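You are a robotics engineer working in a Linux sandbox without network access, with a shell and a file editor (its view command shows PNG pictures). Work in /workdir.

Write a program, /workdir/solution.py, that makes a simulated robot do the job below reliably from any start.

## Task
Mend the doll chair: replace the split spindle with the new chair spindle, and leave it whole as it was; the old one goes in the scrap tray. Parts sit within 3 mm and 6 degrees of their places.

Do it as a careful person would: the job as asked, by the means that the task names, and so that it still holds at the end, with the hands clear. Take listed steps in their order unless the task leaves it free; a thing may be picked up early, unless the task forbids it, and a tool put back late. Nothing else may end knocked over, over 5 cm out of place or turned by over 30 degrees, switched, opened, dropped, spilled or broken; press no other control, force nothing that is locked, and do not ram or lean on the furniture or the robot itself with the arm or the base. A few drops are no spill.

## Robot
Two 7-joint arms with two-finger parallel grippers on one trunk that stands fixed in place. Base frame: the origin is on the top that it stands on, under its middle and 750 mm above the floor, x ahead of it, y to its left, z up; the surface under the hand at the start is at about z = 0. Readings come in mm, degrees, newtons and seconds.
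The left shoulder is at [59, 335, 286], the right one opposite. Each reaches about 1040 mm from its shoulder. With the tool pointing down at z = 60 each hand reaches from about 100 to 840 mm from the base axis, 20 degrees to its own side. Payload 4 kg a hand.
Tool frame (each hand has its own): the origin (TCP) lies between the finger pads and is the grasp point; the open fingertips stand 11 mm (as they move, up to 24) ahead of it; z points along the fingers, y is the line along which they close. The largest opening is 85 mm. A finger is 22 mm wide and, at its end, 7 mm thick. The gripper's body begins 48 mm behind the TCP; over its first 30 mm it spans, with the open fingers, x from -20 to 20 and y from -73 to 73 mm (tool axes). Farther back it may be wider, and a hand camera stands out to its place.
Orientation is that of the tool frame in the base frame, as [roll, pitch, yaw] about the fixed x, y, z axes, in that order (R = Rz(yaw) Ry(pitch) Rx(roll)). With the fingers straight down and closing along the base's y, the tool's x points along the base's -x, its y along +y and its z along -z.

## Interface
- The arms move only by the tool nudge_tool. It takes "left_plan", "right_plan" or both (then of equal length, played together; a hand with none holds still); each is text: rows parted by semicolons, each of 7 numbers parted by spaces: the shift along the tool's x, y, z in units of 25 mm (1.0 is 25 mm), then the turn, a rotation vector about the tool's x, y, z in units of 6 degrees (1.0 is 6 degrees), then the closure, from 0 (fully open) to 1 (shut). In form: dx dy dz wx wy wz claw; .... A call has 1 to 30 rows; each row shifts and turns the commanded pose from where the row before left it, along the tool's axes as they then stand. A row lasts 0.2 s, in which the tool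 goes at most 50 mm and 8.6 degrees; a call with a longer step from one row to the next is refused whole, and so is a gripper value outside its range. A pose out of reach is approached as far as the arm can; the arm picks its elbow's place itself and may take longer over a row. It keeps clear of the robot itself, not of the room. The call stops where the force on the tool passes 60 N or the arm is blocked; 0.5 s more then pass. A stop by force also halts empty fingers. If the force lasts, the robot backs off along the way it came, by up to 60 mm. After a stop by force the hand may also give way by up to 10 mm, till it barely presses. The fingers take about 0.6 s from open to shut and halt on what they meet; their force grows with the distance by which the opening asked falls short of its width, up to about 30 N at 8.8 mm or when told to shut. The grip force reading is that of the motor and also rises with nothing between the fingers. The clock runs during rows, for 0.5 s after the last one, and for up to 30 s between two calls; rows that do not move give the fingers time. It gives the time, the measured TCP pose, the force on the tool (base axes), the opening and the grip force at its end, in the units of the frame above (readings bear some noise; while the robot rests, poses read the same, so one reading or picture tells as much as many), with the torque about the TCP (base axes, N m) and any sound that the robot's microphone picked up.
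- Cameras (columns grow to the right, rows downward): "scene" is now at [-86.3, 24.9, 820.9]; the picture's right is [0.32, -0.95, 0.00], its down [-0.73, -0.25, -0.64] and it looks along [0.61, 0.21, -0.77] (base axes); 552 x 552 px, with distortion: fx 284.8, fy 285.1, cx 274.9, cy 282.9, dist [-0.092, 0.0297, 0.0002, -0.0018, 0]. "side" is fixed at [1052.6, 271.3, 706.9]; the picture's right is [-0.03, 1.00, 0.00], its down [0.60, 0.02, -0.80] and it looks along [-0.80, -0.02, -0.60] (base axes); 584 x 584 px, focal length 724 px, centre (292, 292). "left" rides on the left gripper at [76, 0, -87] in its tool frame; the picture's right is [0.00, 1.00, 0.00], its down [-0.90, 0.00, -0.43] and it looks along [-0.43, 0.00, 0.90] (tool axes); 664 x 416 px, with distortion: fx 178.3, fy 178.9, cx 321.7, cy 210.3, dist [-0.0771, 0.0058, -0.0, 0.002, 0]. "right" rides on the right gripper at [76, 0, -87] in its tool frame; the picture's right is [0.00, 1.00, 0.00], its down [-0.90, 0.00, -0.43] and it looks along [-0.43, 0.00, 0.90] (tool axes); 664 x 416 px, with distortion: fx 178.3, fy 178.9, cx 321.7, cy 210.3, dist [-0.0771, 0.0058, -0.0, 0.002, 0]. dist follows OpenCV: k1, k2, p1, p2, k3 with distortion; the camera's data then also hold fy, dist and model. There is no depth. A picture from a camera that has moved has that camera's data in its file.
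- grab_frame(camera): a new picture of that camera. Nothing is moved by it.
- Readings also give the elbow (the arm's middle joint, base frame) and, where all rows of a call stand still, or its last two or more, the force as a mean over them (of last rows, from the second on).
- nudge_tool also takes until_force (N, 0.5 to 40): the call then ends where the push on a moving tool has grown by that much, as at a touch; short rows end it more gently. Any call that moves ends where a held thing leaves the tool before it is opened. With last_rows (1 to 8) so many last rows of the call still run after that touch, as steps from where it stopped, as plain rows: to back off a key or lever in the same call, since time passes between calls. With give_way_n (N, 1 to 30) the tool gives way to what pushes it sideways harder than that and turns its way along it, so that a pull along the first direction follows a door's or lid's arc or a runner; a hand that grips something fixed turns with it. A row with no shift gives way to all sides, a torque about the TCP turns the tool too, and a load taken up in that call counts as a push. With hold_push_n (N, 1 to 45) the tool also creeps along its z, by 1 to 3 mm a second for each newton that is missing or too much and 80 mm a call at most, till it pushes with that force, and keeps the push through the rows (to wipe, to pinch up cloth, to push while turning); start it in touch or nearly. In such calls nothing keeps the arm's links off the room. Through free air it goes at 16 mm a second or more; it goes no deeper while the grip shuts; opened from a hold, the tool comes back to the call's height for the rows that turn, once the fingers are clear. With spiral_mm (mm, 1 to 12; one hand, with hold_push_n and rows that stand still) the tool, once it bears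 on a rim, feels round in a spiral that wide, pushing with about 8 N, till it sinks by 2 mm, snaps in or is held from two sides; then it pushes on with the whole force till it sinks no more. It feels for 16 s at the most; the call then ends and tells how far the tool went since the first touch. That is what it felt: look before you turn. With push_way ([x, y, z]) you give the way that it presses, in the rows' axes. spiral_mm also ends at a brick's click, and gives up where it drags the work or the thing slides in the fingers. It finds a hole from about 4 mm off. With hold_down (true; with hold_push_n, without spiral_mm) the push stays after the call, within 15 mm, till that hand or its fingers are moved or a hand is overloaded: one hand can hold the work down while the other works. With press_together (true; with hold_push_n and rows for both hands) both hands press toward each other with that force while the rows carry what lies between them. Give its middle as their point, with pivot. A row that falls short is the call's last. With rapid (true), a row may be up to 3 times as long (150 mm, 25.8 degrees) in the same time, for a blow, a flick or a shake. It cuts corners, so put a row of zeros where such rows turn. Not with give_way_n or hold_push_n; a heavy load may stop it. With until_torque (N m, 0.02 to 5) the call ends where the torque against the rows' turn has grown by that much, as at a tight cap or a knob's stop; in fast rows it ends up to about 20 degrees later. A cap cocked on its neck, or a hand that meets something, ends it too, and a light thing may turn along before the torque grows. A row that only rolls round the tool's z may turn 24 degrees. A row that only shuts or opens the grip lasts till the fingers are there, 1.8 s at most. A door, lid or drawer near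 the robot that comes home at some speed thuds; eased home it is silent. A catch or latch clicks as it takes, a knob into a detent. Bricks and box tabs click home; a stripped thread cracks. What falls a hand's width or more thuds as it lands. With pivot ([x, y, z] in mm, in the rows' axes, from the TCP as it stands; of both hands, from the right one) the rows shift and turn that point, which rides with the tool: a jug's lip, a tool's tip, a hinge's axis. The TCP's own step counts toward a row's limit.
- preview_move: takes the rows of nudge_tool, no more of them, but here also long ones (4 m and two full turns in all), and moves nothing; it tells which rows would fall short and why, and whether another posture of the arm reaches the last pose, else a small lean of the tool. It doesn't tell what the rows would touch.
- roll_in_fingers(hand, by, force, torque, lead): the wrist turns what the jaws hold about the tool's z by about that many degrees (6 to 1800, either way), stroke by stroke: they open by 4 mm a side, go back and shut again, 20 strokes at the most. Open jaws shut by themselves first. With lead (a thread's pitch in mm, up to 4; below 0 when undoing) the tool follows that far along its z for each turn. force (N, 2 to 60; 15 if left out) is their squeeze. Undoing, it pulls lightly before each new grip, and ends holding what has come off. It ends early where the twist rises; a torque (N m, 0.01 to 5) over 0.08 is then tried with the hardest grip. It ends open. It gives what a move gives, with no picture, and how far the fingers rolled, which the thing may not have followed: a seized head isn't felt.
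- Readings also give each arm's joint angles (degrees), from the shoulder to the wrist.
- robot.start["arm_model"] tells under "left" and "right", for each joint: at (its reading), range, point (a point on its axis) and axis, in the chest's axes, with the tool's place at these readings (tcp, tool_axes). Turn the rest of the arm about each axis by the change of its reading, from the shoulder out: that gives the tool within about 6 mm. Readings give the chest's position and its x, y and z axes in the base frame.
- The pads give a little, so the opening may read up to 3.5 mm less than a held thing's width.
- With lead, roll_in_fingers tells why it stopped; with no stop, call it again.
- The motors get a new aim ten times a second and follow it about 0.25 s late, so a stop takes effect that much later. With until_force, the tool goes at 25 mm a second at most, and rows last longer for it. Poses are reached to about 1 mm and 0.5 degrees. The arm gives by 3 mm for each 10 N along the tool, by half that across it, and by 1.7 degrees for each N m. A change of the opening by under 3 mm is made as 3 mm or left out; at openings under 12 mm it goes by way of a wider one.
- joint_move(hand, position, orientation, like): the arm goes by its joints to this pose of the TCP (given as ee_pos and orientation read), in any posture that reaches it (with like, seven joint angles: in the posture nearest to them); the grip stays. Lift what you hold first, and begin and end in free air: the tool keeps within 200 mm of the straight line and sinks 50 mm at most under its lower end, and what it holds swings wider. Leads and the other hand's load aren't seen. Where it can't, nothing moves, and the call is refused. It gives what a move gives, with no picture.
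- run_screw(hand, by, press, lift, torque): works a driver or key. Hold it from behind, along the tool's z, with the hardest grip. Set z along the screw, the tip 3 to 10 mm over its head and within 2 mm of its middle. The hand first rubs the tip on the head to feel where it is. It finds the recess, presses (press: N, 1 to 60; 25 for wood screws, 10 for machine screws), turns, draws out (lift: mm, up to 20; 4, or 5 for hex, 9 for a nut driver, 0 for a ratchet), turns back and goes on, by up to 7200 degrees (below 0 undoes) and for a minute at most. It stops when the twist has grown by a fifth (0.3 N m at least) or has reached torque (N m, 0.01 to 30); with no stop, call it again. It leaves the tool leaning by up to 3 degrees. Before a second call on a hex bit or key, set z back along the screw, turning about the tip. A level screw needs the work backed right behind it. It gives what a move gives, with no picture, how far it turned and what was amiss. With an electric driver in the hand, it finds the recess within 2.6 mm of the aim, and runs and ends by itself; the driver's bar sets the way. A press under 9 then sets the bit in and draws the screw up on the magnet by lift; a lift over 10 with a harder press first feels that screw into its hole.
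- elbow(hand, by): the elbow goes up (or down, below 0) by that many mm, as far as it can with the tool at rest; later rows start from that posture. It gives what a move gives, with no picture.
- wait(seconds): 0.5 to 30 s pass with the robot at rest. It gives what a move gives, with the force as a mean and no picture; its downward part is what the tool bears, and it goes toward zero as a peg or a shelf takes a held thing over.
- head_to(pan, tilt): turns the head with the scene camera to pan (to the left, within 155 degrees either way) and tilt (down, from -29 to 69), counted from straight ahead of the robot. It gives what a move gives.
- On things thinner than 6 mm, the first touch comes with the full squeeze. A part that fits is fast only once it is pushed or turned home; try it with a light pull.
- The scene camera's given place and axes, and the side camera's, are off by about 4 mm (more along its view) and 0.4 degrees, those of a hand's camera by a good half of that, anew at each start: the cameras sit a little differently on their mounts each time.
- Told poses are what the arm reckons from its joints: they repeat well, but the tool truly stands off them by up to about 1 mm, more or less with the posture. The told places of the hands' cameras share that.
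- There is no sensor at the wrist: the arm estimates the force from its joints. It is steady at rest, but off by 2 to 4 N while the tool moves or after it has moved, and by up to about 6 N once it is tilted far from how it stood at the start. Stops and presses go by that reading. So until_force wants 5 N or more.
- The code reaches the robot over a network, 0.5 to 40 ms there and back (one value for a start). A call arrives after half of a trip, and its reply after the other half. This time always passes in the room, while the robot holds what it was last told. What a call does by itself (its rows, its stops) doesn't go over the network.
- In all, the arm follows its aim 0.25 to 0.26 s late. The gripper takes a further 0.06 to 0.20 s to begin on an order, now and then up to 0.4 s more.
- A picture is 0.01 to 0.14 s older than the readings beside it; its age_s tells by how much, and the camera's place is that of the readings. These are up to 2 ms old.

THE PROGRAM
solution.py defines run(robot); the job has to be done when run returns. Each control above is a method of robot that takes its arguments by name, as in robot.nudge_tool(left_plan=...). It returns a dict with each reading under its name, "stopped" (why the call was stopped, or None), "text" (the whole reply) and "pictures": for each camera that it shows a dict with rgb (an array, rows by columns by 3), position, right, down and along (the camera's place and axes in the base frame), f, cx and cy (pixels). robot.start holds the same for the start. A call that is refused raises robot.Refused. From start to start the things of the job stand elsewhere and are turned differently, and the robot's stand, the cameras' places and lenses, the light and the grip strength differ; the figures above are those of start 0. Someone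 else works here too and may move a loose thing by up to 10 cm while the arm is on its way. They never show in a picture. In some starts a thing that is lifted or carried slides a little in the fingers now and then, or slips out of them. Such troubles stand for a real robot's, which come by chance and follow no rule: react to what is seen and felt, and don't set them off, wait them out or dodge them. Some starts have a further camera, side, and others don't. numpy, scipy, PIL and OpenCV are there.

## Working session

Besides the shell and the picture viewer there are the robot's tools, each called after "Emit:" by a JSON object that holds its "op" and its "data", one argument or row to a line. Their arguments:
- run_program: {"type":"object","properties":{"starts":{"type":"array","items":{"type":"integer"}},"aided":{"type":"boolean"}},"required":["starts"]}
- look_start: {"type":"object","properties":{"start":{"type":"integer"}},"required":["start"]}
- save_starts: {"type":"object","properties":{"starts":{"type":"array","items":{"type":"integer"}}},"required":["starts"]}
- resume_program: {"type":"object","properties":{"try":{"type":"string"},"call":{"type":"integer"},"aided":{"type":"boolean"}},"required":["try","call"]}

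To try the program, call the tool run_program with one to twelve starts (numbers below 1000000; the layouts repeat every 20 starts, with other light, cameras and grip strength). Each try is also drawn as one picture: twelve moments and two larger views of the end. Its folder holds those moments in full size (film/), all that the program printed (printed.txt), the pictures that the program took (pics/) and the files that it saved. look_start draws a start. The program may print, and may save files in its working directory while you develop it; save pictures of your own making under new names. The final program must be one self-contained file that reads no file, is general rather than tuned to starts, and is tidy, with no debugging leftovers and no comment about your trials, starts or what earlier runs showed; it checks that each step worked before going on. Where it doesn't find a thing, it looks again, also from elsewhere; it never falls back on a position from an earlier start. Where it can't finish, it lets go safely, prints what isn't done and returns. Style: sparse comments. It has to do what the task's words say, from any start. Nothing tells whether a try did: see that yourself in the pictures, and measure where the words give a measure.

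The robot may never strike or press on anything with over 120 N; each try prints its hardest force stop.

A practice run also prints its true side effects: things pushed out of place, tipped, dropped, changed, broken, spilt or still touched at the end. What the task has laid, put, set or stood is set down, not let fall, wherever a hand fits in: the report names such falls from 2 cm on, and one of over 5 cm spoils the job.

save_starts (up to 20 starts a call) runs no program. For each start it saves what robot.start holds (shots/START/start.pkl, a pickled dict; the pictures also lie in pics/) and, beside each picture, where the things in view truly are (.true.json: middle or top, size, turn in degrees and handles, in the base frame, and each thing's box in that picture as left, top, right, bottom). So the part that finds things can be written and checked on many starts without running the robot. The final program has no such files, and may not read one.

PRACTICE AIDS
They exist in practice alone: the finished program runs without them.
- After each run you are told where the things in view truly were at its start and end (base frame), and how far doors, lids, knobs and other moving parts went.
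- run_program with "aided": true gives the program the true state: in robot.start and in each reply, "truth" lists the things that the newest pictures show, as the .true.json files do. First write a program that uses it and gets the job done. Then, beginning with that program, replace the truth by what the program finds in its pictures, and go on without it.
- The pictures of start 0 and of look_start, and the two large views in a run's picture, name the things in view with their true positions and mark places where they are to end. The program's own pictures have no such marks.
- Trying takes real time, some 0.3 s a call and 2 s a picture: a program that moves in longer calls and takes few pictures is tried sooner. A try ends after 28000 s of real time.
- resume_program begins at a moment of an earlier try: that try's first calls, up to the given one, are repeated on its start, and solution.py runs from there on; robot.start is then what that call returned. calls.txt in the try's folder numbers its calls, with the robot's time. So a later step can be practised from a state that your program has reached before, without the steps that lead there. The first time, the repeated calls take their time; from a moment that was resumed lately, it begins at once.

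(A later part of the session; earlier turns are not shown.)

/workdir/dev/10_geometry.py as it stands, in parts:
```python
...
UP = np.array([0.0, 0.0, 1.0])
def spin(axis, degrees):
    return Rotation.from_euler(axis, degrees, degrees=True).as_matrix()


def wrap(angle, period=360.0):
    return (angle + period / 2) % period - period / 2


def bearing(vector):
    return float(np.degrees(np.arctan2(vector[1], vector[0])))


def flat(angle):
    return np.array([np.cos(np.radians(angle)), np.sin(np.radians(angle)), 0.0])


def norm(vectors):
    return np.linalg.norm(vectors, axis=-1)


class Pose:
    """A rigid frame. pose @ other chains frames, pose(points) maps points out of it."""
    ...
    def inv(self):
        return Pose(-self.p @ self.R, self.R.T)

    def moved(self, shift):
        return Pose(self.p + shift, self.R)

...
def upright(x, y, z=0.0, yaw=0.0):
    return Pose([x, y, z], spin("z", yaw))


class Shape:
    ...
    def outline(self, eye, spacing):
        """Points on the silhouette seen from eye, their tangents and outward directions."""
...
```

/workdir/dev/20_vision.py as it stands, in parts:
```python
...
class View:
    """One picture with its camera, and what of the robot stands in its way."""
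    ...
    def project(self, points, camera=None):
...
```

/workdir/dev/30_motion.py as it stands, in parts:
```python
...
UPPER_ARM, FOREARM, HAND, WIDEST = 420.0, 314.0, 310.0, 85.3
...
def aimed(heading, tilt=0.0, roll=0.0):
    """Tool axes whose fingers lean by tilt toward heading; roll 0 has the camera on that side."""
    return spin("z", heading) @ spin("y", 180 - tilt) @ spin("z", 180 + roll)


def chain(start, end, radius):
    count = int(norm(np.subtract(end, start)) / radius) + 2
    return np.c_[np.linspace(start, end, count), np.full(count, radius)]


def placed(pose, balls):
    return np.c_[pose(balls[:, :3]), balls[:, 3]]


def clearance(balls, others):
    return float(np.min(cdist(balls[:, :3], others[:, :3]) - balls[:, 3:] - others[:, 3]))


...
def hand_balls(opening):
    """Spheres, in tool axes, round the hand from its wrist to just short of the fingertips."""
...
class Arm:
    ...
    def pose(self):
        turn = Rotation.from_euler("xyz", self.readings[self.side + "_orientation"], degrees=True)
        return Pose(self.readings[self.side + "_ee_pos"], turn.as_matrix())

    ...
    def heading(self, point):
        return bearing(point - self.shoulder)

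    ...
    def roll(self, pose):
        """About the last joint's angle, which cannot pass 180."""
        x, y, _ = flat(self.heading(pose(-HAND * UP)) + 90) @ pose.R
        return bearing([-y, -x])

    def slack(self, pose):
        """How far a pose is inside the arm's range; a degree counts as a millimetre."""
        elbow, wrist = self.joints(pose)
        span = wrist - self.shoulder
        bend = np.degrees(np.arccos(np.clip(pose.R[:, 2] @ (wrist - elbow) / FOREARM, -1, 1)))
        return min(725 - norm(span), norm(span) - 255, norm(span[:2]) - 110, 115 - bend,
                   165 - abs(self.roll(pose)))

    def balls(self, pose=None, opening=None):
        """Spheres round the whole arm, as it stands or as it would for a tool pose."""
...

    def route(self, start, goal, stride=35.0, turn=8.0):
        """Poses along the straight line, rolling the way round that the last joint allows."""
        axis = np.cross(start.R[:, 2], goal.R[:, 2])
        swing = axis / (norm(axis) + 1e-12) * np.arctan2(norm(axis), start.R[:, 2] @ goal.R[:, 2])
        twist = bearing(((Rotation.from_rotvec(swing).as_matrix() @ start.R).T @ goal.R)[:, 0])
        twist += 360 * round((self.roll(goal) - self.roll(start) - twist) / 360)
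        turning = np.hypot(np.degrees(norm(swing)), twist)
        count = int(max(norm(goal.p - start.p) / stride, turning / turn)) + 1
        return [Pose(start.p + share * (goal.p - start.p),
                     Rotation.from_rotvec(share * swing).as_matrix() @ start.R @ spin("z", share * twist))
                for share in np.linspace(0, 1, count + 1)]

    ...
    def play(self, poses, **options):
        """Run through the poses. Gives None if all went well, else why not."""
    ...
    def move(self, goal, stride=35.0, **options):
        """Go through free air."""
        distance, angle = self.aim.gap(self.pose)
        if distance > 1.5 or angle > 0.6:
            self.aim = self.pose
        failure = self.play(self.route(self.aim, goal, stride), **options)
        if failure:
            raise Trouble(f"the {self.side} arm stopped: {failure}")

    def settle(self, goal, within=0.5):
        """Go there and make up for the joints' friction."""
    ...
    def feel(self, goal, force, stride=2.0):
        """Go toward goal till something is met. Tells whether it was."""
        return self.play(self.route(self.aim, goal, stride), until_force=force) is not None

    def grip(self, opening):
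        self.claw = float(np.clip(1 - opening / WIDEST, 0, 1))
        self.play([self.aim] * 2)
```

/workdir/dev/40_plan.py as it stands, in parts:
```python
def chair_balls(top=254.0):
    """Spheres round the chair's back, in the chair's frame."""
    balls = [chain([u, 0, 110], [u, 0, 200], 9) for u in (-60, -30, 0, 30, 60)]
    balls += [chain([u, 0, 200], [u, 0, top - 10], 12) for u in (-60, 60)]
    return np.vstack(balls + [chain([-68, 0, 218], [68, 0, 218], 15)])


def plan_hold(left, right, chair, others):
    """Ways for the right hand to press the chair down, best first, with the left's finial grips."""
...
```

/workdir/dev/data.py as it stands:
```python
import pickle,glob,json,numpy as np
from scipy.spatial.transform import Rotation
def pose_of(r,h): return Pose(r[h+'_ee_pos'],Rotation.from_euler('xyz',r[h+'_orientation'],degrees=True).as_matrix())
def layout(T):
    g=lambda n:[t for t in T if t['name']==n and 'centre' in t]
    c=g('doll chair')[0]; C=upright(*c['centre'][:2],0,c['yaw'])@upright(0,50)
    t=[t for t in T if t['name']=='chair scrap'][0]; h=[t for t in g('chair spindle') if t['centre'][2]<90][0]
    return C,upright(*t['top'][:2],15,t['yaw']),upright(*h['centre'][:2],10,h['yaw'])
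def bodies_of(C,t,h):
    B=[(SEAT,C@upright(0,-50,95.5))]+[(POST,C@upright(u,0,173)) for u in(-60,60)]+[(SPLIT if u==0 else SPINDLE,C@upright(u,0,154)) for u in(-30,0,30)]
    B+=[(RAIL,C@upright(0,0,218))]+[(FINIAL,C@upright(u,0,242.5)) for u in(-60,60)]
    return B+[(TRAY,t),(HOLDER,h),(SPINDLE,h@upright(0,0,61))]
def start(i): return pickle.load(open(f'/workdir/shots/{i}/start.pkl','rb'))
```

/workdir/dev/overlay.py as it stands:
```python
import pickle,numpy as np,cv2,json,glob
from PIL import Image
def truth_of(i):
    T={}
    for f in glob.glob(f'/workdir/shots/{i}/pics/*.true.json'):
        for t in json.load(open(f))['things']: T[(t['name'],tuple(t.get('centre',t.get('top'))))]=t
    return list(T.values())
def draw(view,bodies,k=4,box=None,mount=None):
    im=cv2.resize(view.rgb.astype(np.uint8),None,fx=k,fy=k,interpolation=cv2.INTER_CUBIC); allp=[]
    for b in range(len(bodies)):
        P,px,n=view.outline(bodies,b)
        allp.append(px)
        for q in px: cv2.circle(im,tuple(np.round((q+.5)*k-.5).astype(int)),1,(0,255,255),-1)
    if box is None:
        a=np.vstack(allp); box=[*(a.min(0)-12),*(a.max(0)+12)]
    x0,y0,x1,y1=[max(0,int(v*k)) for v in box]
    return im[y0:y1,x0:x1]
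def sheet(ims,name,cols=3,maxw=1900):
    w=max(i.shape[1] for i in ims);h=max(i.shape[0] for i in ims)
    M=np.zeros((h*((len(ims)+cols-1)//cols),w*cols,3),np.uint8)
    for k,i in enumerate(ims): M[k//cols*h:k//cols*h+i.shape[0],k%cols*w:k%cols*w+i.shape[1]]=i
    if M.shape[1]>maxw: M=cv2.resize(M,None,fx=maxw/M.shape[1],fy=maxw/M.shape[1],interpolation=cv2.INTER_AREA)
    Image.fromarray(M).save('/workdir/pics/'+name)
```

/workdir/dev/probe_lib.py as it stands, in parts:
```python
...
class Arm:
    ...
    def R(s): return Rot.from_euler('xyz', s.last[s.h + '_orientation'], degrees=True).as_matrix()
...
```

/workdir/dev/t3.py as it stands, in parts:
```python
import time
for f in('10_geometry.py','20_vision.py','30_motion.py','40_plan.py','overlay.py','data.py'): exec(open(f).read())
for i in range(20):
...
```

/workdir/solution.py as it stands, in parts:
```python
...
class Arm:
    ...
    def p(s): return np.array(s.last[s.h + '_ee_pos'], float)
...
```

```bash
cd /workdir/dev; python3 - <<'E'
s=open('30_motion.py').read()
a=s.index("    def route(self"); b=s.index("        turning = np.hypot")
s=s[:a]+'''    def route(self, goal, stride=35.0, turn=8.0):
        """Poses along the straight line, rolling the way round that the last joint allows."""
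        start = self.aim
        rolled = self.readings[self.side + "_joint angles"][6] * np.sign(self.shoulder[1])
        axis = np.cross(start.R[:, 2], goal.R[:, 2])
        swing = axis / (norm(axis) + 1e-12) * np.arctan2(norm(axis), start.R[:, 2] @ goal.R[:, 2])
        twist = bearing(((Rotation.from_rotvec(swing).as_matrix() @ start.R).T @ goal.R)[:, 0])
        twist += 360 * round((rolled - self.roll(goal) - twist) / 360)
'''+s[b:]
s=s.replace("self.route(self.aim, goal, stride)","self.route(goal, stride)").replace("165 - abs(self.roll(pose))","155 - abs(self.roll(pose))")
open('30_motion.py','w').write(s)
E
cat > t4.py <<'E'
for f in('10_geometry.py','20_vision.py','30_motion.py','40_plan.py','overlay.py','data.py'): exec(open(f).read())
for i in (0,1,2):
    st=start(i)
    for a in (Arm(None,'left',st),Arm(None,'right',st)):
        print([round(a.roll(p)) for p in a.route(Pose(a.pose.p,aimed(0,20)),turn=30)])
E
python3 t4.py
```

```text
[-153, -178, 157, 133, 109, 84, 60, 36]
[-132, -156, 180, 155, 131, 107, 82, 58]
[166, -169, -145, -121, -97, -74, -51, -30]
[-130, -155, -179, 157, 132, 108, 83, 59]
[-167, 168, 143, 118, 93, 68, 43, 19]
[-131, -155, -180, 156, 132, 107, 83, 58]
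```

```bash
cd /workdir/dev; sed -i 's/round((rolled - self.roll(goal) - twist)/round((self.roll(goal) - rolled - twist)/' 30_motion.py; python3 t4.py
cat > p7.py <<'E'


import pickle
def run(robot):
    R = dict(robot.start)
    L, Rt = Arm(robot, 'left', R), Arm(robot, 'right', R)
    known = {}; shots = []
    def note(truth, tag, show=()):
        groups = {}
        for t in truth or []:
            groups.setdefault(t['name'], []).append(t)
        known.update(groups)
        for n in show:
            for t in groups.get(n, []):
                if norm(np.array(t['centre']) - L.pose.p) < 90:
                    print('   ', tag, n, 'in tool', np.round(L.pose.inv()(t['centre']), 1), 'tilt', t.get('tilt'), 'yaw', t['yaw'], 'w', L.opening)
    note(robot.start['truth'], 'start')
    last = {}
    def look(tag, *show, cam='left'):
        o = robot.grab_frame(camera=cam)
        shots.append(dict(tag=tag, cam=cam, pic=o['pictures'][cam], truth=o.get('truth'), readings={k: v for k, v in R.items() if k.startswith(('left', 'right'))}))
        pickle.dump(shots, open('shots.pkl', 'wb'))
        note(o.get('truth'), tag, show)
        now = dict(chair=chair().p, tray=tray().p)
        if holder(): now['holder'] = holder().p
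        for k in now:
            if k in last and norm(now[k] - last[k]) > 3: print('!! MOVED', k, last[k].round(), now[k].round(), 'at', tag, 't', R['t'])
        last.update(now)
    def chair():
        c = known['doll chair'][0]
        C = upright(*c['centre'][:2], 0, c['yaw']) @ upright(0, 50)
        pts = [t['centre'] for n in ('chair spindle', 'split spindle') for t in known.get(n, []) if abs(t['centre'][2] - 154) < 1.1 and norm(C.inv()(t['centre'])[1:2]) < 2]
        est = [C.p] + [np.array(p) * [1, 1, 0] - C.R[:, 0] * 30 * round(C.inv()(p)[0] / 30) for p in pts if abs(wrap(C.inv()(p)[0], 30)) < 2]
        return Pose(np.mean(est, 0), C.R)
    def tray():
        t = known['chair scrap'][0]; return upright(*t['top'][:2], 0, t['yaw'])
    def holder():
        if 'spindle holder' in known:
            t = known['spindle holder'][0]; return upright(*t['centre'][:2], 0, t['yaw'])
    def near(name, p):
        return min(known[name], key=lambda t: norm(np.array(t['centre']) - p))
    def best(poses, opening=40, others=None):
        def score(p):
            s = min(L.slack(p), 50)
            return s if others is None else min(s, 2 * clearance(L.balls(p, opening), others)) + s / 10
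        return max(poses, key=score)
    def say(tag):
        print(tag, 't', R['t'], R['left_ee_pos'], 'F', R['left_force'], 'w', L.opening, L.heard)
    def over(pose, z=330):
        if L.aim.p[2] < z - 1 and norm((pose.p - L.aim.p)[:2]) > 10: L.move(Pose([*L.aim.p[:2], z], L.aim.R))
        L.move(Pose([*pose.p[:2], z], pose.R))
    def peg(u): return chair()([u, 0, 0])
    Rt.claw = 1.0
    Rt.move(Pose([400, -190, 430], aimed(20)))
    for h in (0, 45):
        L.move(Pose(L.shoulder * [1, 1, 0] + 330 * flat(h) + 470 * UP, aimed(h, 10))); look('survey')
    C = chair(); h0 = L.heading(C.p)
    L.claw = 1 - 40 / WIDEST
    for d in (110, 0, -110):
        L.move(Pose(C([0, -20, 320]) - 45 * flat(h0 + d), aimed(h0 + d))); look('calib')
    C = chair()
    new = [t for t in known['chair spindle'] if t['centre'][2] < 90][0]
    others = chain(np.array(new['centre']) - 60 * UP, np.array(new['centre']) + 55 * UP, 15)
    _, hold, grips, info = plan_hold(L, Rt, C, others)[0]
    print('hold', info)
    L.move(Pose(C([0, 0, 380]) + 60 * flat(bearing(hold.R[:, 2])), aimed(h0)))
    pre = hold.moved(40 * UP - 110 * hold.R[:, 2])
    Rt.move(Pose([*(pre.p[:2] - 40 * hold.R[:2, 2]), 340], pre.R)); Rt.move(pre); look('pre')
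    Rt.move(hold.moved(25 * UP)); Rt.settle(hold.moved(6 * UP), 1.0)
    print('touch', Rt.feel(hold.moved(-6 * UP), 6, 1.5), np.round(Rt.pose.p - hold.p, 1), Rt.force)
    Rt.play([Rt.aim] * 9, hold_push_n=30, hold_down=True, push_way=list(-Rt.aim.R[2]))
    print('press', np.round(Rt.pose.p - hold.p, 1), Rt.force, R['right_joint angles'])
    for k, u in enumerate((-60, 60)):
        g = Pose(peg(u) + 258 * UP, grips[k].R)
        over(g, 300); look('finial%d' % k)
        g = Pose(peg(u) + 258 * UP, grips[k].R)
        L.settle(g); L.grip(0)
        for i in range(8):
            L.play(L.route(L.aim.moved(2 * UP), 1.0))
            if L.heard: break
        say('pop %d' % i)
        if k == 0:
            L.move(g.moved(1.5 * UP)); L.grip(40)
    look('popped', 'walnut finial')
    Rt.move(hold.moved(25 * UP)); Rt.move(pre); Rt.move(Pose([*(pre.p[:2] - 40 * hold.R[:2, 2]), 340], pre.R)); Rt.move(Pose([400, -190, 430], aimed(20)))
    C = chair()
    spots = {}
    for k, u in ((1, 60), (0, -60)):
        if k == 0:
            g = Pose(peg(u) + 258 * UP, grips[k].R)
            over(g, 300); look('loose'); say('loose'); print('   ', near('walnut finial', g.p))
            L.settle(g.moved(1 * UP)); L.grip(0)
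        L.move(L.aim.moved(35 * UP)); look('heldfinial', 'walnut finial')
        spot = spots[k] = Pose(C([u * 0.75, -62, 103 + 27]), C.R @ aimed(-90))
        over(spot, 292); L.move(spot.moved(12 * UP)); look('parkfinial', 'walnut finial')
        L.feel(spot.moved(-3 * UP), 5, 1.0); say('set'); L.grip(40); L.move(L.aim.moved(40 * UP)); look('parked', 'walnut finial')
    C = chair()
    g = rail_grip = best([Pose(C([0, 0, 236]), C.R @ aimed(a)) for a in (0, 180)])
    over(g, 295); look('rail'); C = chair(); L.settle(Pose(C([0, 0, 236]), g.R)); L.grip(0)
    L.feel(g.moved(55 * UP), 10, 4); say('rail up'); look('heldrail', 'crest rail')
    rail_spot = Pose(C([0, -96, 103 + 31]), g.R)
    over(rail_spot, 290); L.move(rail_spot.moved(30 * UP)); look('parkrail', 'crest rail')
    L.move(rail_spot.moved(8 * UP)); L.feel(rail_spot.moved(-3 * UP), 5, 1.0); say('set'); L.grip(36); L.move(L.aim.moved(50 * UP)); look('parked', 'crest rail')
    C = chair()
    bead = np.array(known['split spindle'][0]['centre']) + 48 * UP
    back = np.vstack([others, placed(C, chain([-70, -96, 116], [70, -96, 116], 16))])
    g = best([Pose(bead - 14 * A[:, 2], A) for a in (90, -90) for t in (50,) for r in (0,) for A in [C.R @ aimed(a, t, r)]], 20, back)
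    print('split grip', round(wrap(bearing(g.R[:, 2]) - C.yaw)), round(L.slack(g)))
    pre = g.moved(-45 * g.R[:, 2])
    L.move(Pose([*L.aim.p[:2], 310], L.aim.R)); L.claw = 1 - 20 / WIDEST
    over(pre, 310); L.settle(pre); look('split')
    print('in', L.feel(g, 8, 4)); L.grip(0); say('grip')
    held = L.aim.inv() @ Pose(bead - 48 * UP)
    print('up', L.feel(g.moved(25 * UP), 10, 4)); look('heldsplit', 'split spindle')
    L.move(g.moved(200 * UP))
    T = tray(); lay = []
    way = np.sign(held.R[0, 2])
    for a in (90, -90):
        for dv in (0, 12, -12):
            A = T.R @ aimed(a + dv, 36, 180)
            lay.append(Pose(T([0, 0, 18]) - A @ held.p, A))
    g = best(lay, 20, np.vstack([others, placed(C, chair_balls()), placed(C, chain([0, -60, 50], [0, -60, 60], 95))]))
    print('lay', np.round((g @ held).R[:, 2], 2), round(L.slack(g)), g.p)
    over(g, 380); L.move(g.moved(130 * UP)); look('tray', 'split spindle')
    g = g.moved(tray().p - T.p); L.move(g.moved(50 * UP)); look('tray', 'split spindle')
    print('down', L.feel(g, 7, 3)); say('lay'); L.grip(28); L.move(L.aim.moved(80 * UP)); look('laid', 'split spindle')
    H = np.array(new['centre'], float)
    C = chair()
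    g = best([Pose(H + 56 * UP, aimed(a)) for a in range(0, 360, 30)], 30, np.vstack([placed(C, chair_balls()), placed(C, chain([0, -60, 50], [0, -60, 60], 95))]))
    over(g, 310); L.move(g.moved(60 * UP)); look('new')
    H = np.array(near('chair spindle', H)['centre'], float); g = Pose(H + 56 * UP, g.R)
    L.move(g.moved(60 * UP)); L.settle(g.moved(35 * UP)); look('new'); L.settle(g); L.grip(0); say('new')
    L.feel(g.moved(25 * UP), 10, 4); L.move(Pose([*g.p[:2], 385], g.R)); look('heldnew', 'chair spindle')
    C = chair()
    g = Pose(C([0, 0, 210]), rail_grip.R)
    over(g, 385); L.move(Pose(g.p + 30 * UP, g.R)); look('insert', 'chair spindle'); L.settle(g.moved(16 * UP)); look('insert', 'chair spindle')
    print('blocked', L.feel(g.moved(-1.5 * UP), 7, 1.0)); say('in'); L.grip(30); L.move(L.aim.moved(60 * UP)); look('inserted', 'chair spindle')
    L.claw = 1 - 36 / WIDEST
    over(rail_spot, 290); L.move(rail_spot.moved(50 * UP)); look('fetchrail')
    t = known['crest rail'][0]
    g = Pose(np.array(t['centre']) + 18 * UP, spin('z', wrap(t['yaw'] - rail_spot.yaw, 180)) @ rail_spot.R)
    L.settle(g); L.grip(0); L.move(g.moved(160 * UP)); look('heldrail', 'crest rail')
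    C = chair(); g = Pose(C([0, 0, 236]), rail_grip.R)
    over(g, 290); L.settle(g.moved(42 * UP)); look('railover', 'crest rail')
    print('blocked', L.feel(g.moved(-2 * UP), 8, 1.5)); say('rail on'); L.grip(40); L.move(L.aim.moved(60 * UP)); look('railon', 'crest rail')
    for k, u in ((0, -60), (1, 60)):
        over(spots[k], 292); L.move(spots[k].moved(35 * UP)); look('fetchfinial')
        g = Pose(np.array(near('walnut finial', spots[k].p)['centre']) + 15.5 * UP, spots[k].R)
        L.settle(g); L.grip(0)
        g = Pose(peg(u) + 258 * UP, grips[k].R)
        over(g, 292); look('finialover', 'walnut finial'); L.settle(g.moved(16 * UP))
        L.feel(g.moved(-8 * UP), 20, 1.0); say('snap'); L.move(g); L.grip(40); L.move(g.moved(40 * UP)); look('snapped', 'walnut finial')
    L.move(L.aim.moved(100 * UP)); look('end')
E
cat 10_geometry.py 20_vision.py 30_motion.py 40_plan.py p7.py > ../solution.py
```

```text
[-153, -127, -100, -73, -46, -19, 8, 36]
[-132, -105, -78, -50, -23, 4, 31, 58]
[166, 139, 112, 85, 57, 29, 0, -30]
[-130, -103, -76, -49, -22, 5, 32, 59]
[-167, -140, -114, -88, -61, -35, -8, 19]
[-131, -104, -77, -50, -23, 4, 31, 58]
```

Emit:
{"op": "run_program", "data": {
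  "starts": [0],
  "aided": true
}}

```text
start 0: the program crashed; ended at 85 s after 63 calls; force stops 1, the hardest at 60 N; side effects: chair finial0 is still touched; picture: runs/013_start0/film.png
truly, at the start (base frame, mm): doll chair middle [594.0, 217.0, 122.0], turned 54.0 degrees; chair spindle middle [536.0, 223.0, 154.0], turned 54.0 degrees; chair spindle middle [571.0, 433.0, 71.0], turned 63.0 degrees; chair spindle middle [572.0, 271.0, 154.0], turned 54.0 degrees; crest rail middle [554.0, 247.0, 218.0], turned 54.0 degrees; walnut finial middle [518.0, 199.0, 243.0], turned 54.0 degrees; walnut finial middle [590.0, 295.0, 243.0], turned 54.0 degrees; split spindle middle [554.0, 247.0, 154.0], turned 54.0 degrees; chair scrap top [459.0, 346.0, 5.0], turned 130.0 degrees; oil bottle middle [407.0, -25.0, 45.0], turned 45.0 degrees; scrap tray middle [459.0, 346.0, 15.0], turned 130.0 degrees; wax brush middle [353.0, -80.0, 20.0], turned 45.0 degrees; spindle holder middle [571.0, 433.0, 10.0], turned 63.0 degrees; oak gift tray middle [213.0, 53.0, 15.0], turned 45.0 degrees
truly, at the end (base frame, mm): doll chair middle [596.0, 219.0, 122.0], turned 54.0 degrees; chair spindle middle [538.0, 224.0, 154.0], turned 54.0 degrees; chair spindle middle [571.0, 433.0, 71.0], turned 63.0 degrees; chair spindle middle [573.0, 273.0, 154.0], turned 54.0 degrees; crest rail middle [555.0, 248.0, 218.0], turned 54.0 degrees; walnut finial middle [576.0, 176.0, 133.0], turned 55.0 degrees; walnut finial middle [632.0, 248.0, 115.0], turned -81.0 degrees; split spindle middle [555.0, 248.0, 154.0], turned 55.0 degrees; chair scrap top [459.0, 346.0, 5.0], turned 130.0 degrees; scrap tray middle [459.0, 346.0, 15.0], turned 130.0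 degrees; oil bottle middle [407.0, -25.0, 45.0], turned 45.0 degrees; spindle holder middle [571.0, 433.0, 10.0], turned 63.0 degrees; wax brush middle [353.0, -80.0, 20.0], turned 45.0 degrees; oak gift tray middle [213.0, 53.0, 15.0], turned 45.0 degrees; beeswax tin middle [293.0, -140.0, 15.0], turned 45.0 degrees
hold (-45, 103, 40, 45, 120, 18, 42, 73)
touch False [ 0.  -0.  -2.3] [-2.2 -0.8  4.2]
press [ 0.8  0.7 -2.8] [-10.6  -9.5  29.3] [40.4, 55.9, 16.9, 71.5, -76.3, 49.6, -15.9]
pop 1 t 45.8 [520.0, 199.5, 262.3] F [1.2, 1.0, 1.0] w 20.7 heard: pop
pop 1 t 57.5 [590.5, 296.8, 262.1] F [1.7, 0.6, -0.4] w 20.7 heard: pop
    popped walnut finial in tool [ 0.3 -0.5 15.1] tilt 0 yaw 54.0 w 20.7
    heldfinial walnut finial in tool [ 0.3  0.2 15.3] tilt 0 yaw 54.0 w 20.7
    parkfinial walnut finial in tool [ 0.2  0.3 15.2] tilt 0 yaw -81.0 w 20.7
set t 73.7 [632.0, 248.5, 129.5] F [-0.4, -0.5, 4.1] w 20.7 
    parked walnut finial in tool [ 0.5 -0.2 52.6] tilt 0 yaw -81.0 w 40.1
loose t 78.1 [519.0, 199.9, 300.3] F [0.8, 0.2, 0.4] w 40.1 
    {'name': 'walnut finial', 'centre': [519.0, 200.0, 244.0], 'size': [21.0, 21.0, 23.0], 'yaw': 54.0, 'tilt': 0, 'foot_top_z': [233.0, 256.0]}
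    heldfinial walnut finial in tool [ 0.3 -0.3 14.5] tilt 0 yaw 55.0 w 20.7
Traceback (most recent call last):
  File "solution.py", line 521, in run
    over(spot, 292); L.move(spot.moved(12 * UP)); look('parkfinial', 'walnut finial')
                     ~~~~~~^^^^^^^^^^^^^^^^^^^^^
  File "solution.py", line 366, in move
    raise Trouble(f"the {self.side} arm stopped: {failure}")
<run_path>.Trouble: the left arm stopped: stopped in row 5 (left hand): the force on the tool passed its limit at 60 N (the readings are from after the stop); the commanded pose is now the measured one
```

View /workdir/runs/013_start0/film.png

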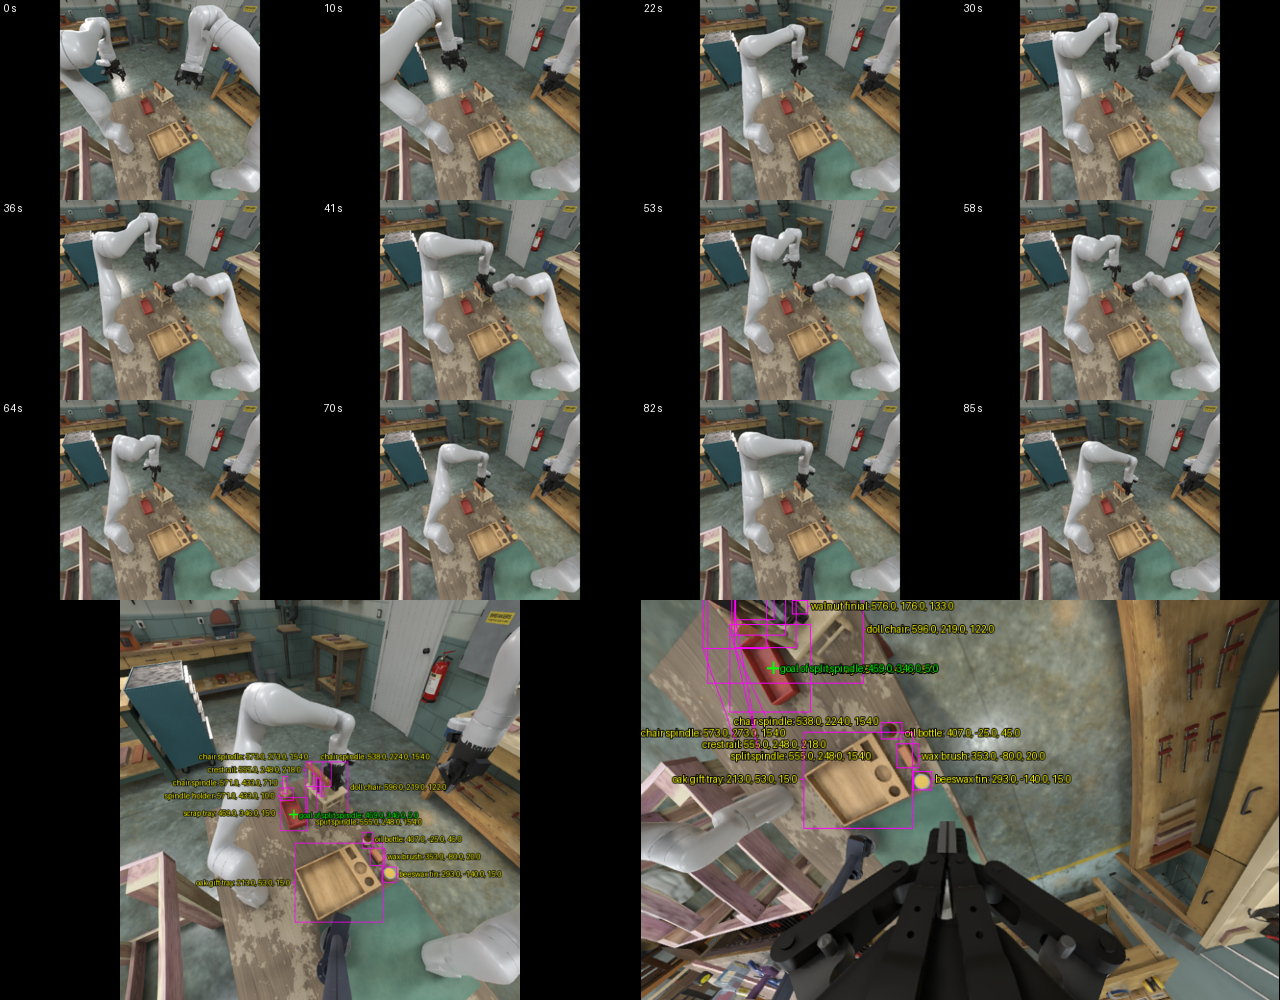

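```bash
cd /workdir/runs/013_start0; tail -8 calls.txt | cut -c1-400; ls film
```

```text
56 79.0 s nudge_tool
57 79.8 s nudge_tool
58 80.5 s nudge_tool
59 81.6 s nudge_tool
60 82.5 s nudge_tool
61 82.5 s grab_frame
62 83.4 s nudge_tool
63 85.2 s nudge_tool
00_0s.png
01_10s.png
02_22s.png
03_30s.png
04_36s.png
05_41s.png
06_53s.png
07_58s.png
08_64s.png
09_70s.png
10_82s.png
11_85s.png
```

```bash
cd /workdir/dev; cat > q.py <<'E'


def run(robot):
    r = robot.start
    print(r['text'][:1500])
    robot.grab_frame(camera='side'); robot.grab_frame(camera='left'); robot.grab_frame(camera='right')
E
cp q.py ../solution.py
```

```text
(no output)
```

Emit:
{"op": "resume_program", "data": {
  "try": "013_start0",
  "call": 63
}}

```text
start 0: the program ran to its end; ended at 85 s after 3 calls; force stops 1, the hardest at 60 N; side effects: chair finial0 is still touched; picture: runs/014_start0/film.png
truly, at the start (base frame, mm): doll chair middle [594.0, 217.0, 122.0], turned 54.0 degrees; chair spindle middle [536.0, 223.0, 154.0], turned 54.0 degrees; chair spindle middle [571.0, 433.0, 71.0], turned 63.0 degrees; chair spindle middle [572.0, 271.0, 154.0], turned 54.0 degrees; crest rail middle [554.0, 247.0, 218.0], turned 54.0 degrees; walnut finial middle [518.0, 199.0, 243.0], turned 54.0 degrees; walnut finial middle [590.0, 295.0, 243.0], turned 54.0 degrees; split spindle middle [554.0, 247.0, 154.0], turned 54.0 degrees; chair scrap top [459.0, 346.0, 5.0], turned 130.0 degrees; oil bottle middle [407.0, -25.0, 45.0], turned 45.0 degrees; scrap tray middle [459.0, 346.0, 15.0], turned 130.0 degrees; wax brush middle [353.0, -80.0, 20.0], turned 45.0 degrees; spindle holder middle [571.0, 433.0, 10.0], turned 63.0 degrees; oak gift tray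 middle [213.0, 53.0, 15.0], turned 45.0 degrees
truly, at the end (base frame, mm): doll chair middle [596.0, 219.0, 122.0], turned 54.0 degrees; chair spindle middle [538.0, 224.0, 154.0], turned 54.0 degrees; chair spindle middle [571.0, 433.0, 71.0], turned 63.0 degrees; chair spindle middle [573.0, 273.0, 154.0], turned 54.0 degrees; crest rail middle [555.0, 248.0, 218.0], turned 54.0 degrees; walnut finial middle [576.0, 176.0, 133.0], turned 55.0 degrees; walnut finial middle [632.0, 248.0, 115.0], turned -81.0 degrees; split spindle middle [555.0, 248.0, 154.0], turned 55.0 degrees; chair scrap top [459.0, 346.0, 5.0], turned 130.0 degrees; scrap tray middle [459.0, 346.0, 15.0], turned 130.0 degrees; oil bottle middle [407.0, -25.0, 45.0], turned 45.0 degrees; spindle holder middle [571.0, 433.0, 10.0], turned 63.0 degrees; wax brush middle [353.0, -80.0, 20.0], turned 45.0 degrees; oak gift tray middle [213.0, 53.0, 15.0], turned 45.0 degrees; beeswax tin middle [293.0, -140.0, 15.0], turned 45.0 degrees
t: 85.2
left_ee_pos: [576.4, 176.4, 148.0]
left_orientation: [180.0, 0.9, -35.9]
left_force: [2.0, 0.1, -1.2]
left_wrist_torque: [0.1, 0.12, -0.02]
left_grip_width: 20.7
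left_finger_force: 29.8
left_joint angles: [8.3, 40.8, -14.7, 78.9, 11.0, 62.6, 11.0]
left_elbow: [332.0, 296.1, 604.9]
right_ee_pos: [399.9, -188.9, 429.6]
right_orientation: [-180.0, -0.1, 19.7]
right_force: [0.0, 0.7, -0.2]
right_wrist_torque: [-0.11, 0.0, 0.09]
right_grip_width: 0.0
right_finger_force: 24.7
right_joint angles: [46.3, 7.5, 28.9, 76.6, -3.6, 96.7, 1.7]
right_elbow: [105.0, -291.9, 702.9]
left joints allow a turn about the tool's z of: [190.0, -230.0]
chest position: [-0.1, 0.1, 285.8]
chest axes: [[1.0, 0.0, 0.0], [0.0, 1.0, 0.0], [0.0, 0.0, 1.0]]
head pan, tilt: [18.7, 50.1]
stops so far: 1, the hardest at 60 N
stopped in row 5 (left hand): the force on the tool passed its limit at 60 N (the readings are from after the stop); the commanded pose is now the measured one
```

```bash
cd /workdir/dev; ls ../runs/014_start0/pics | tail -6; python3 - <<'E'
from PIL import Image
import glob
f=sorted(glob.glob('/workdir/runs/014_start0/pics/*side.png'))[-1]
a=Image.open(f).crop((150,60,400,360)).resize((750,900),Image.BICUBIC)
f=sorted(glob.glob('/workdir/runs/014_start0/pics/*left.png'))[-1]
b=Image.open(f)
M=Image.new('RGB',(1420,900));M.paste(a,(0,0));M.paste(b,(755,0));M.paste(Image.open('/workdir/runs/013_start0/film/11_85s.png').convert('RGB'),(755,420));M.save('/workdir/pics/a.png')
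E
```

```text
078_side.json
078_side.png
079_left.json
079_left.png
080_right.json
080_right.png
```

View /workdir/pics/a.png

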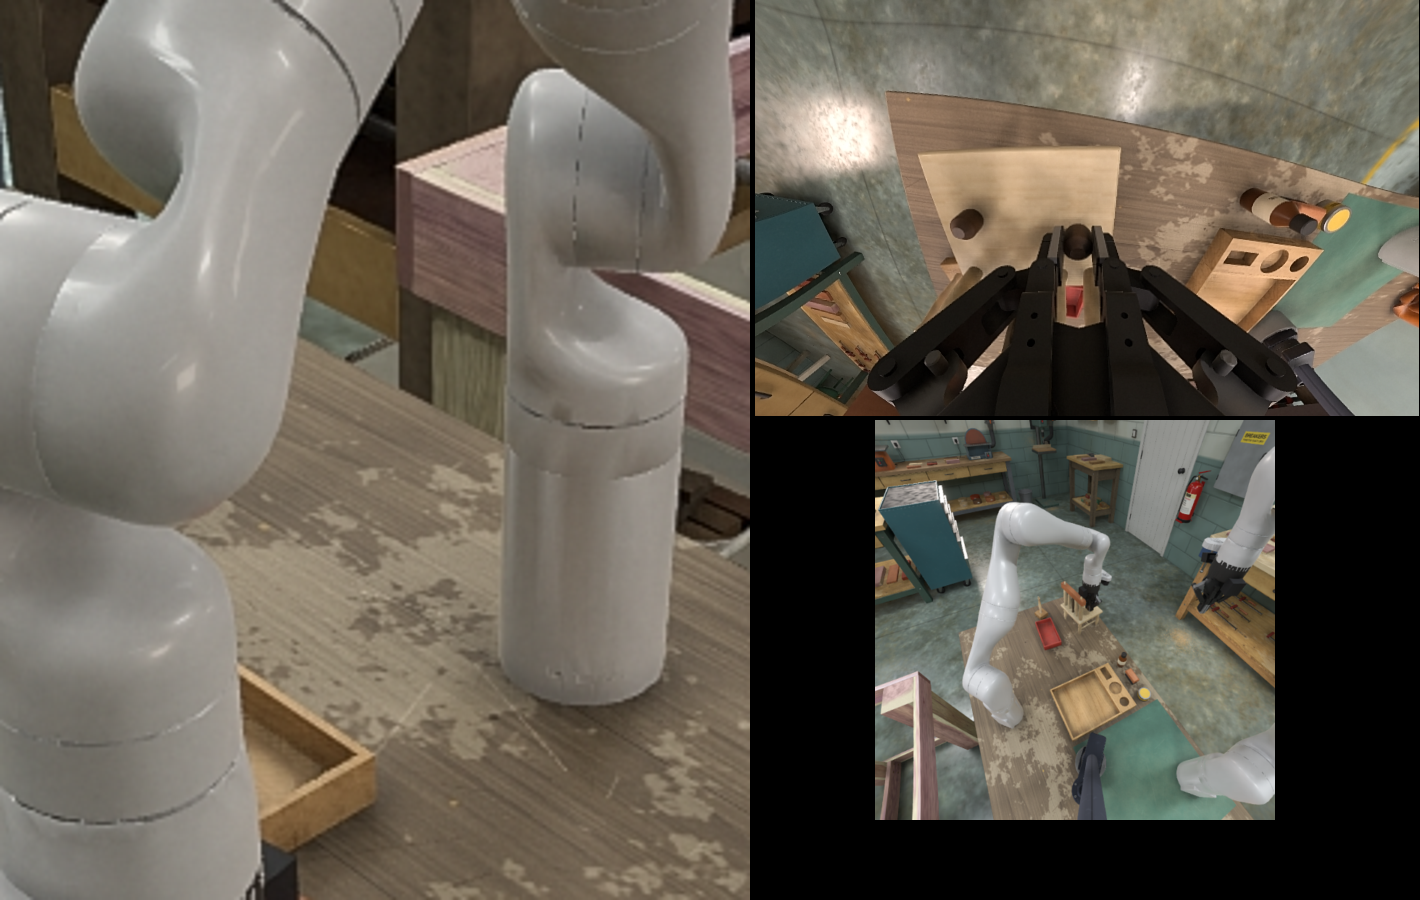

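```bash
cd /workdir/dev; python3 - <<'E'
from PIL import Image
a=Image.open('/workdir/runs/014_start0/pics/078_side.png').crop((130,270,430,584)).resize((1050,1099),Image.BICUBIC)
a=a.point(lambda v:255*(v/255)**.6)
a.save('/workdir/pics/a.png')
E
```

```text
(no output)
```

View /workdir/pics/a.png

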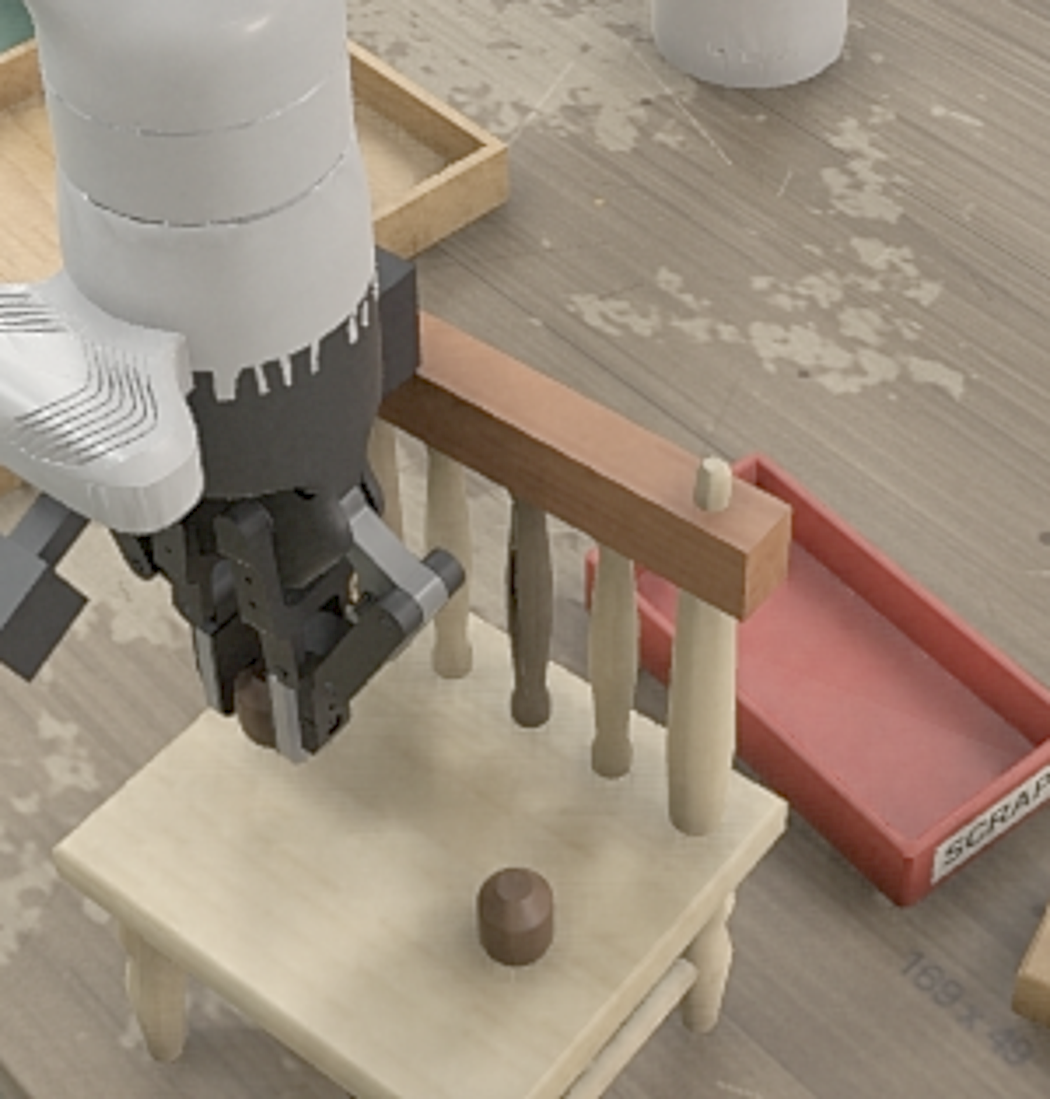

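```bash
cd /workdir/dev; cat > t5.py <<'E'
for f in('10_geometry.py','20_vision.py','30_motion.py','40_plan.py','overlay.py','data.py'): exec(open(f).read())
def load(f):
    j=json.load(open(f+'.json')); j=j.get('camera',j); 
    return j,np.array(Image.open(f+'.png').convert('RGB'))
j,rgb=load('/workdir/runs/014_start0/pics/078_side'); print(j)
v=View(dict(start(0)['pictures']['side'],rgb=rgb))
T=Pose([576.4,176.4,148],Rotation.from_euler('xyz',[180,.9,-35.9],degrees=True).as_matrix())
k=4; im=cv2.resize((255*(rgb/255)**.6).astype(np.uint8),None,fx=k,fy=k,interpolation=cv2.INTER_CUBIC)
def box(v,im,T,x,y,z,col):
    P=np.array(list(itertools.product(x,y,z))); px=((v.project(T(P))+.5)*k).astype(int)
    for a in range(8):
        for b in(1,2,4):
            if a&b: cv2.line(im,tuple(px[a]),tuple(px[a^b]),col,1)
box(v,im,T,(-62,-35),(-15,15),(-135,-105),(0,255,255))
C=upright(555.3,248.3,0,54)
for b in bodies_of(C,upright(0,0),upright(0,0))[:7]:
    for q in v.outline([b],0)[1]: cv2.circle(im,tuple(((q+.5)*k).astype(int)),1,(255,0,0),-1)
im1=im[270*k:500*k,110*k:380*k]
S=pickle.load(open('../runs/013_start0/shots.pkl','rb')); print([s['tag'] for s in S])
ims=[]
for s in S[5:8]:
    v=View(s['pic']); T=pose_of(s['readings'],'right'); k=2
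    im=cv2.resize((255*(v.rgb/255)**.6).astype(np.uint8),None,fx=k,fy=k,interpolation=cv2.INTER_CUBIC)
    box(v,im,T,(-62,-35),(-15,15),(-135,-105),(0,255,255))
    for b in placed(T,hand_balls(0)):
        d=b[:3]-v.camera.p; a=np.cross(d,[.3,.2,1]); a/=norm(a); c=np.cross(d,a); c/=norm(c); t=np.linspace(0,6.28,40)[:,None]
        cv2.polylines(im,[((v.project(b[:3]+b[3]*(a*np.cos(t)+c*np.sin(t)))+.5)*k).astype(np.int32)],True,(0,255,0),1)
    ims.append(im)
sheet([im1],'a.png',1); sheet(ims,'b.png',2,1900)
E
python3 t5.py
```

```text
{'position': [1052.6, 271.3, 706.9], 'right': [-0.0303, 0.9995, 0.0], 'down': [0.5959, 0.018, -0.8029], 'along': [-0.8025, -0.0243, -0.5961], 'f': 723.9, 'cx': 292.0, 'cy': 292.0, 'age_s': 0.109}
['survey', 'survey', 'calib', 'calib', 'calib', 'pre', 'finial0', 'finial1', 'popped', 'heldfinial', 'parkfinial', 'parked', 'loose', 'heldfinial']
```

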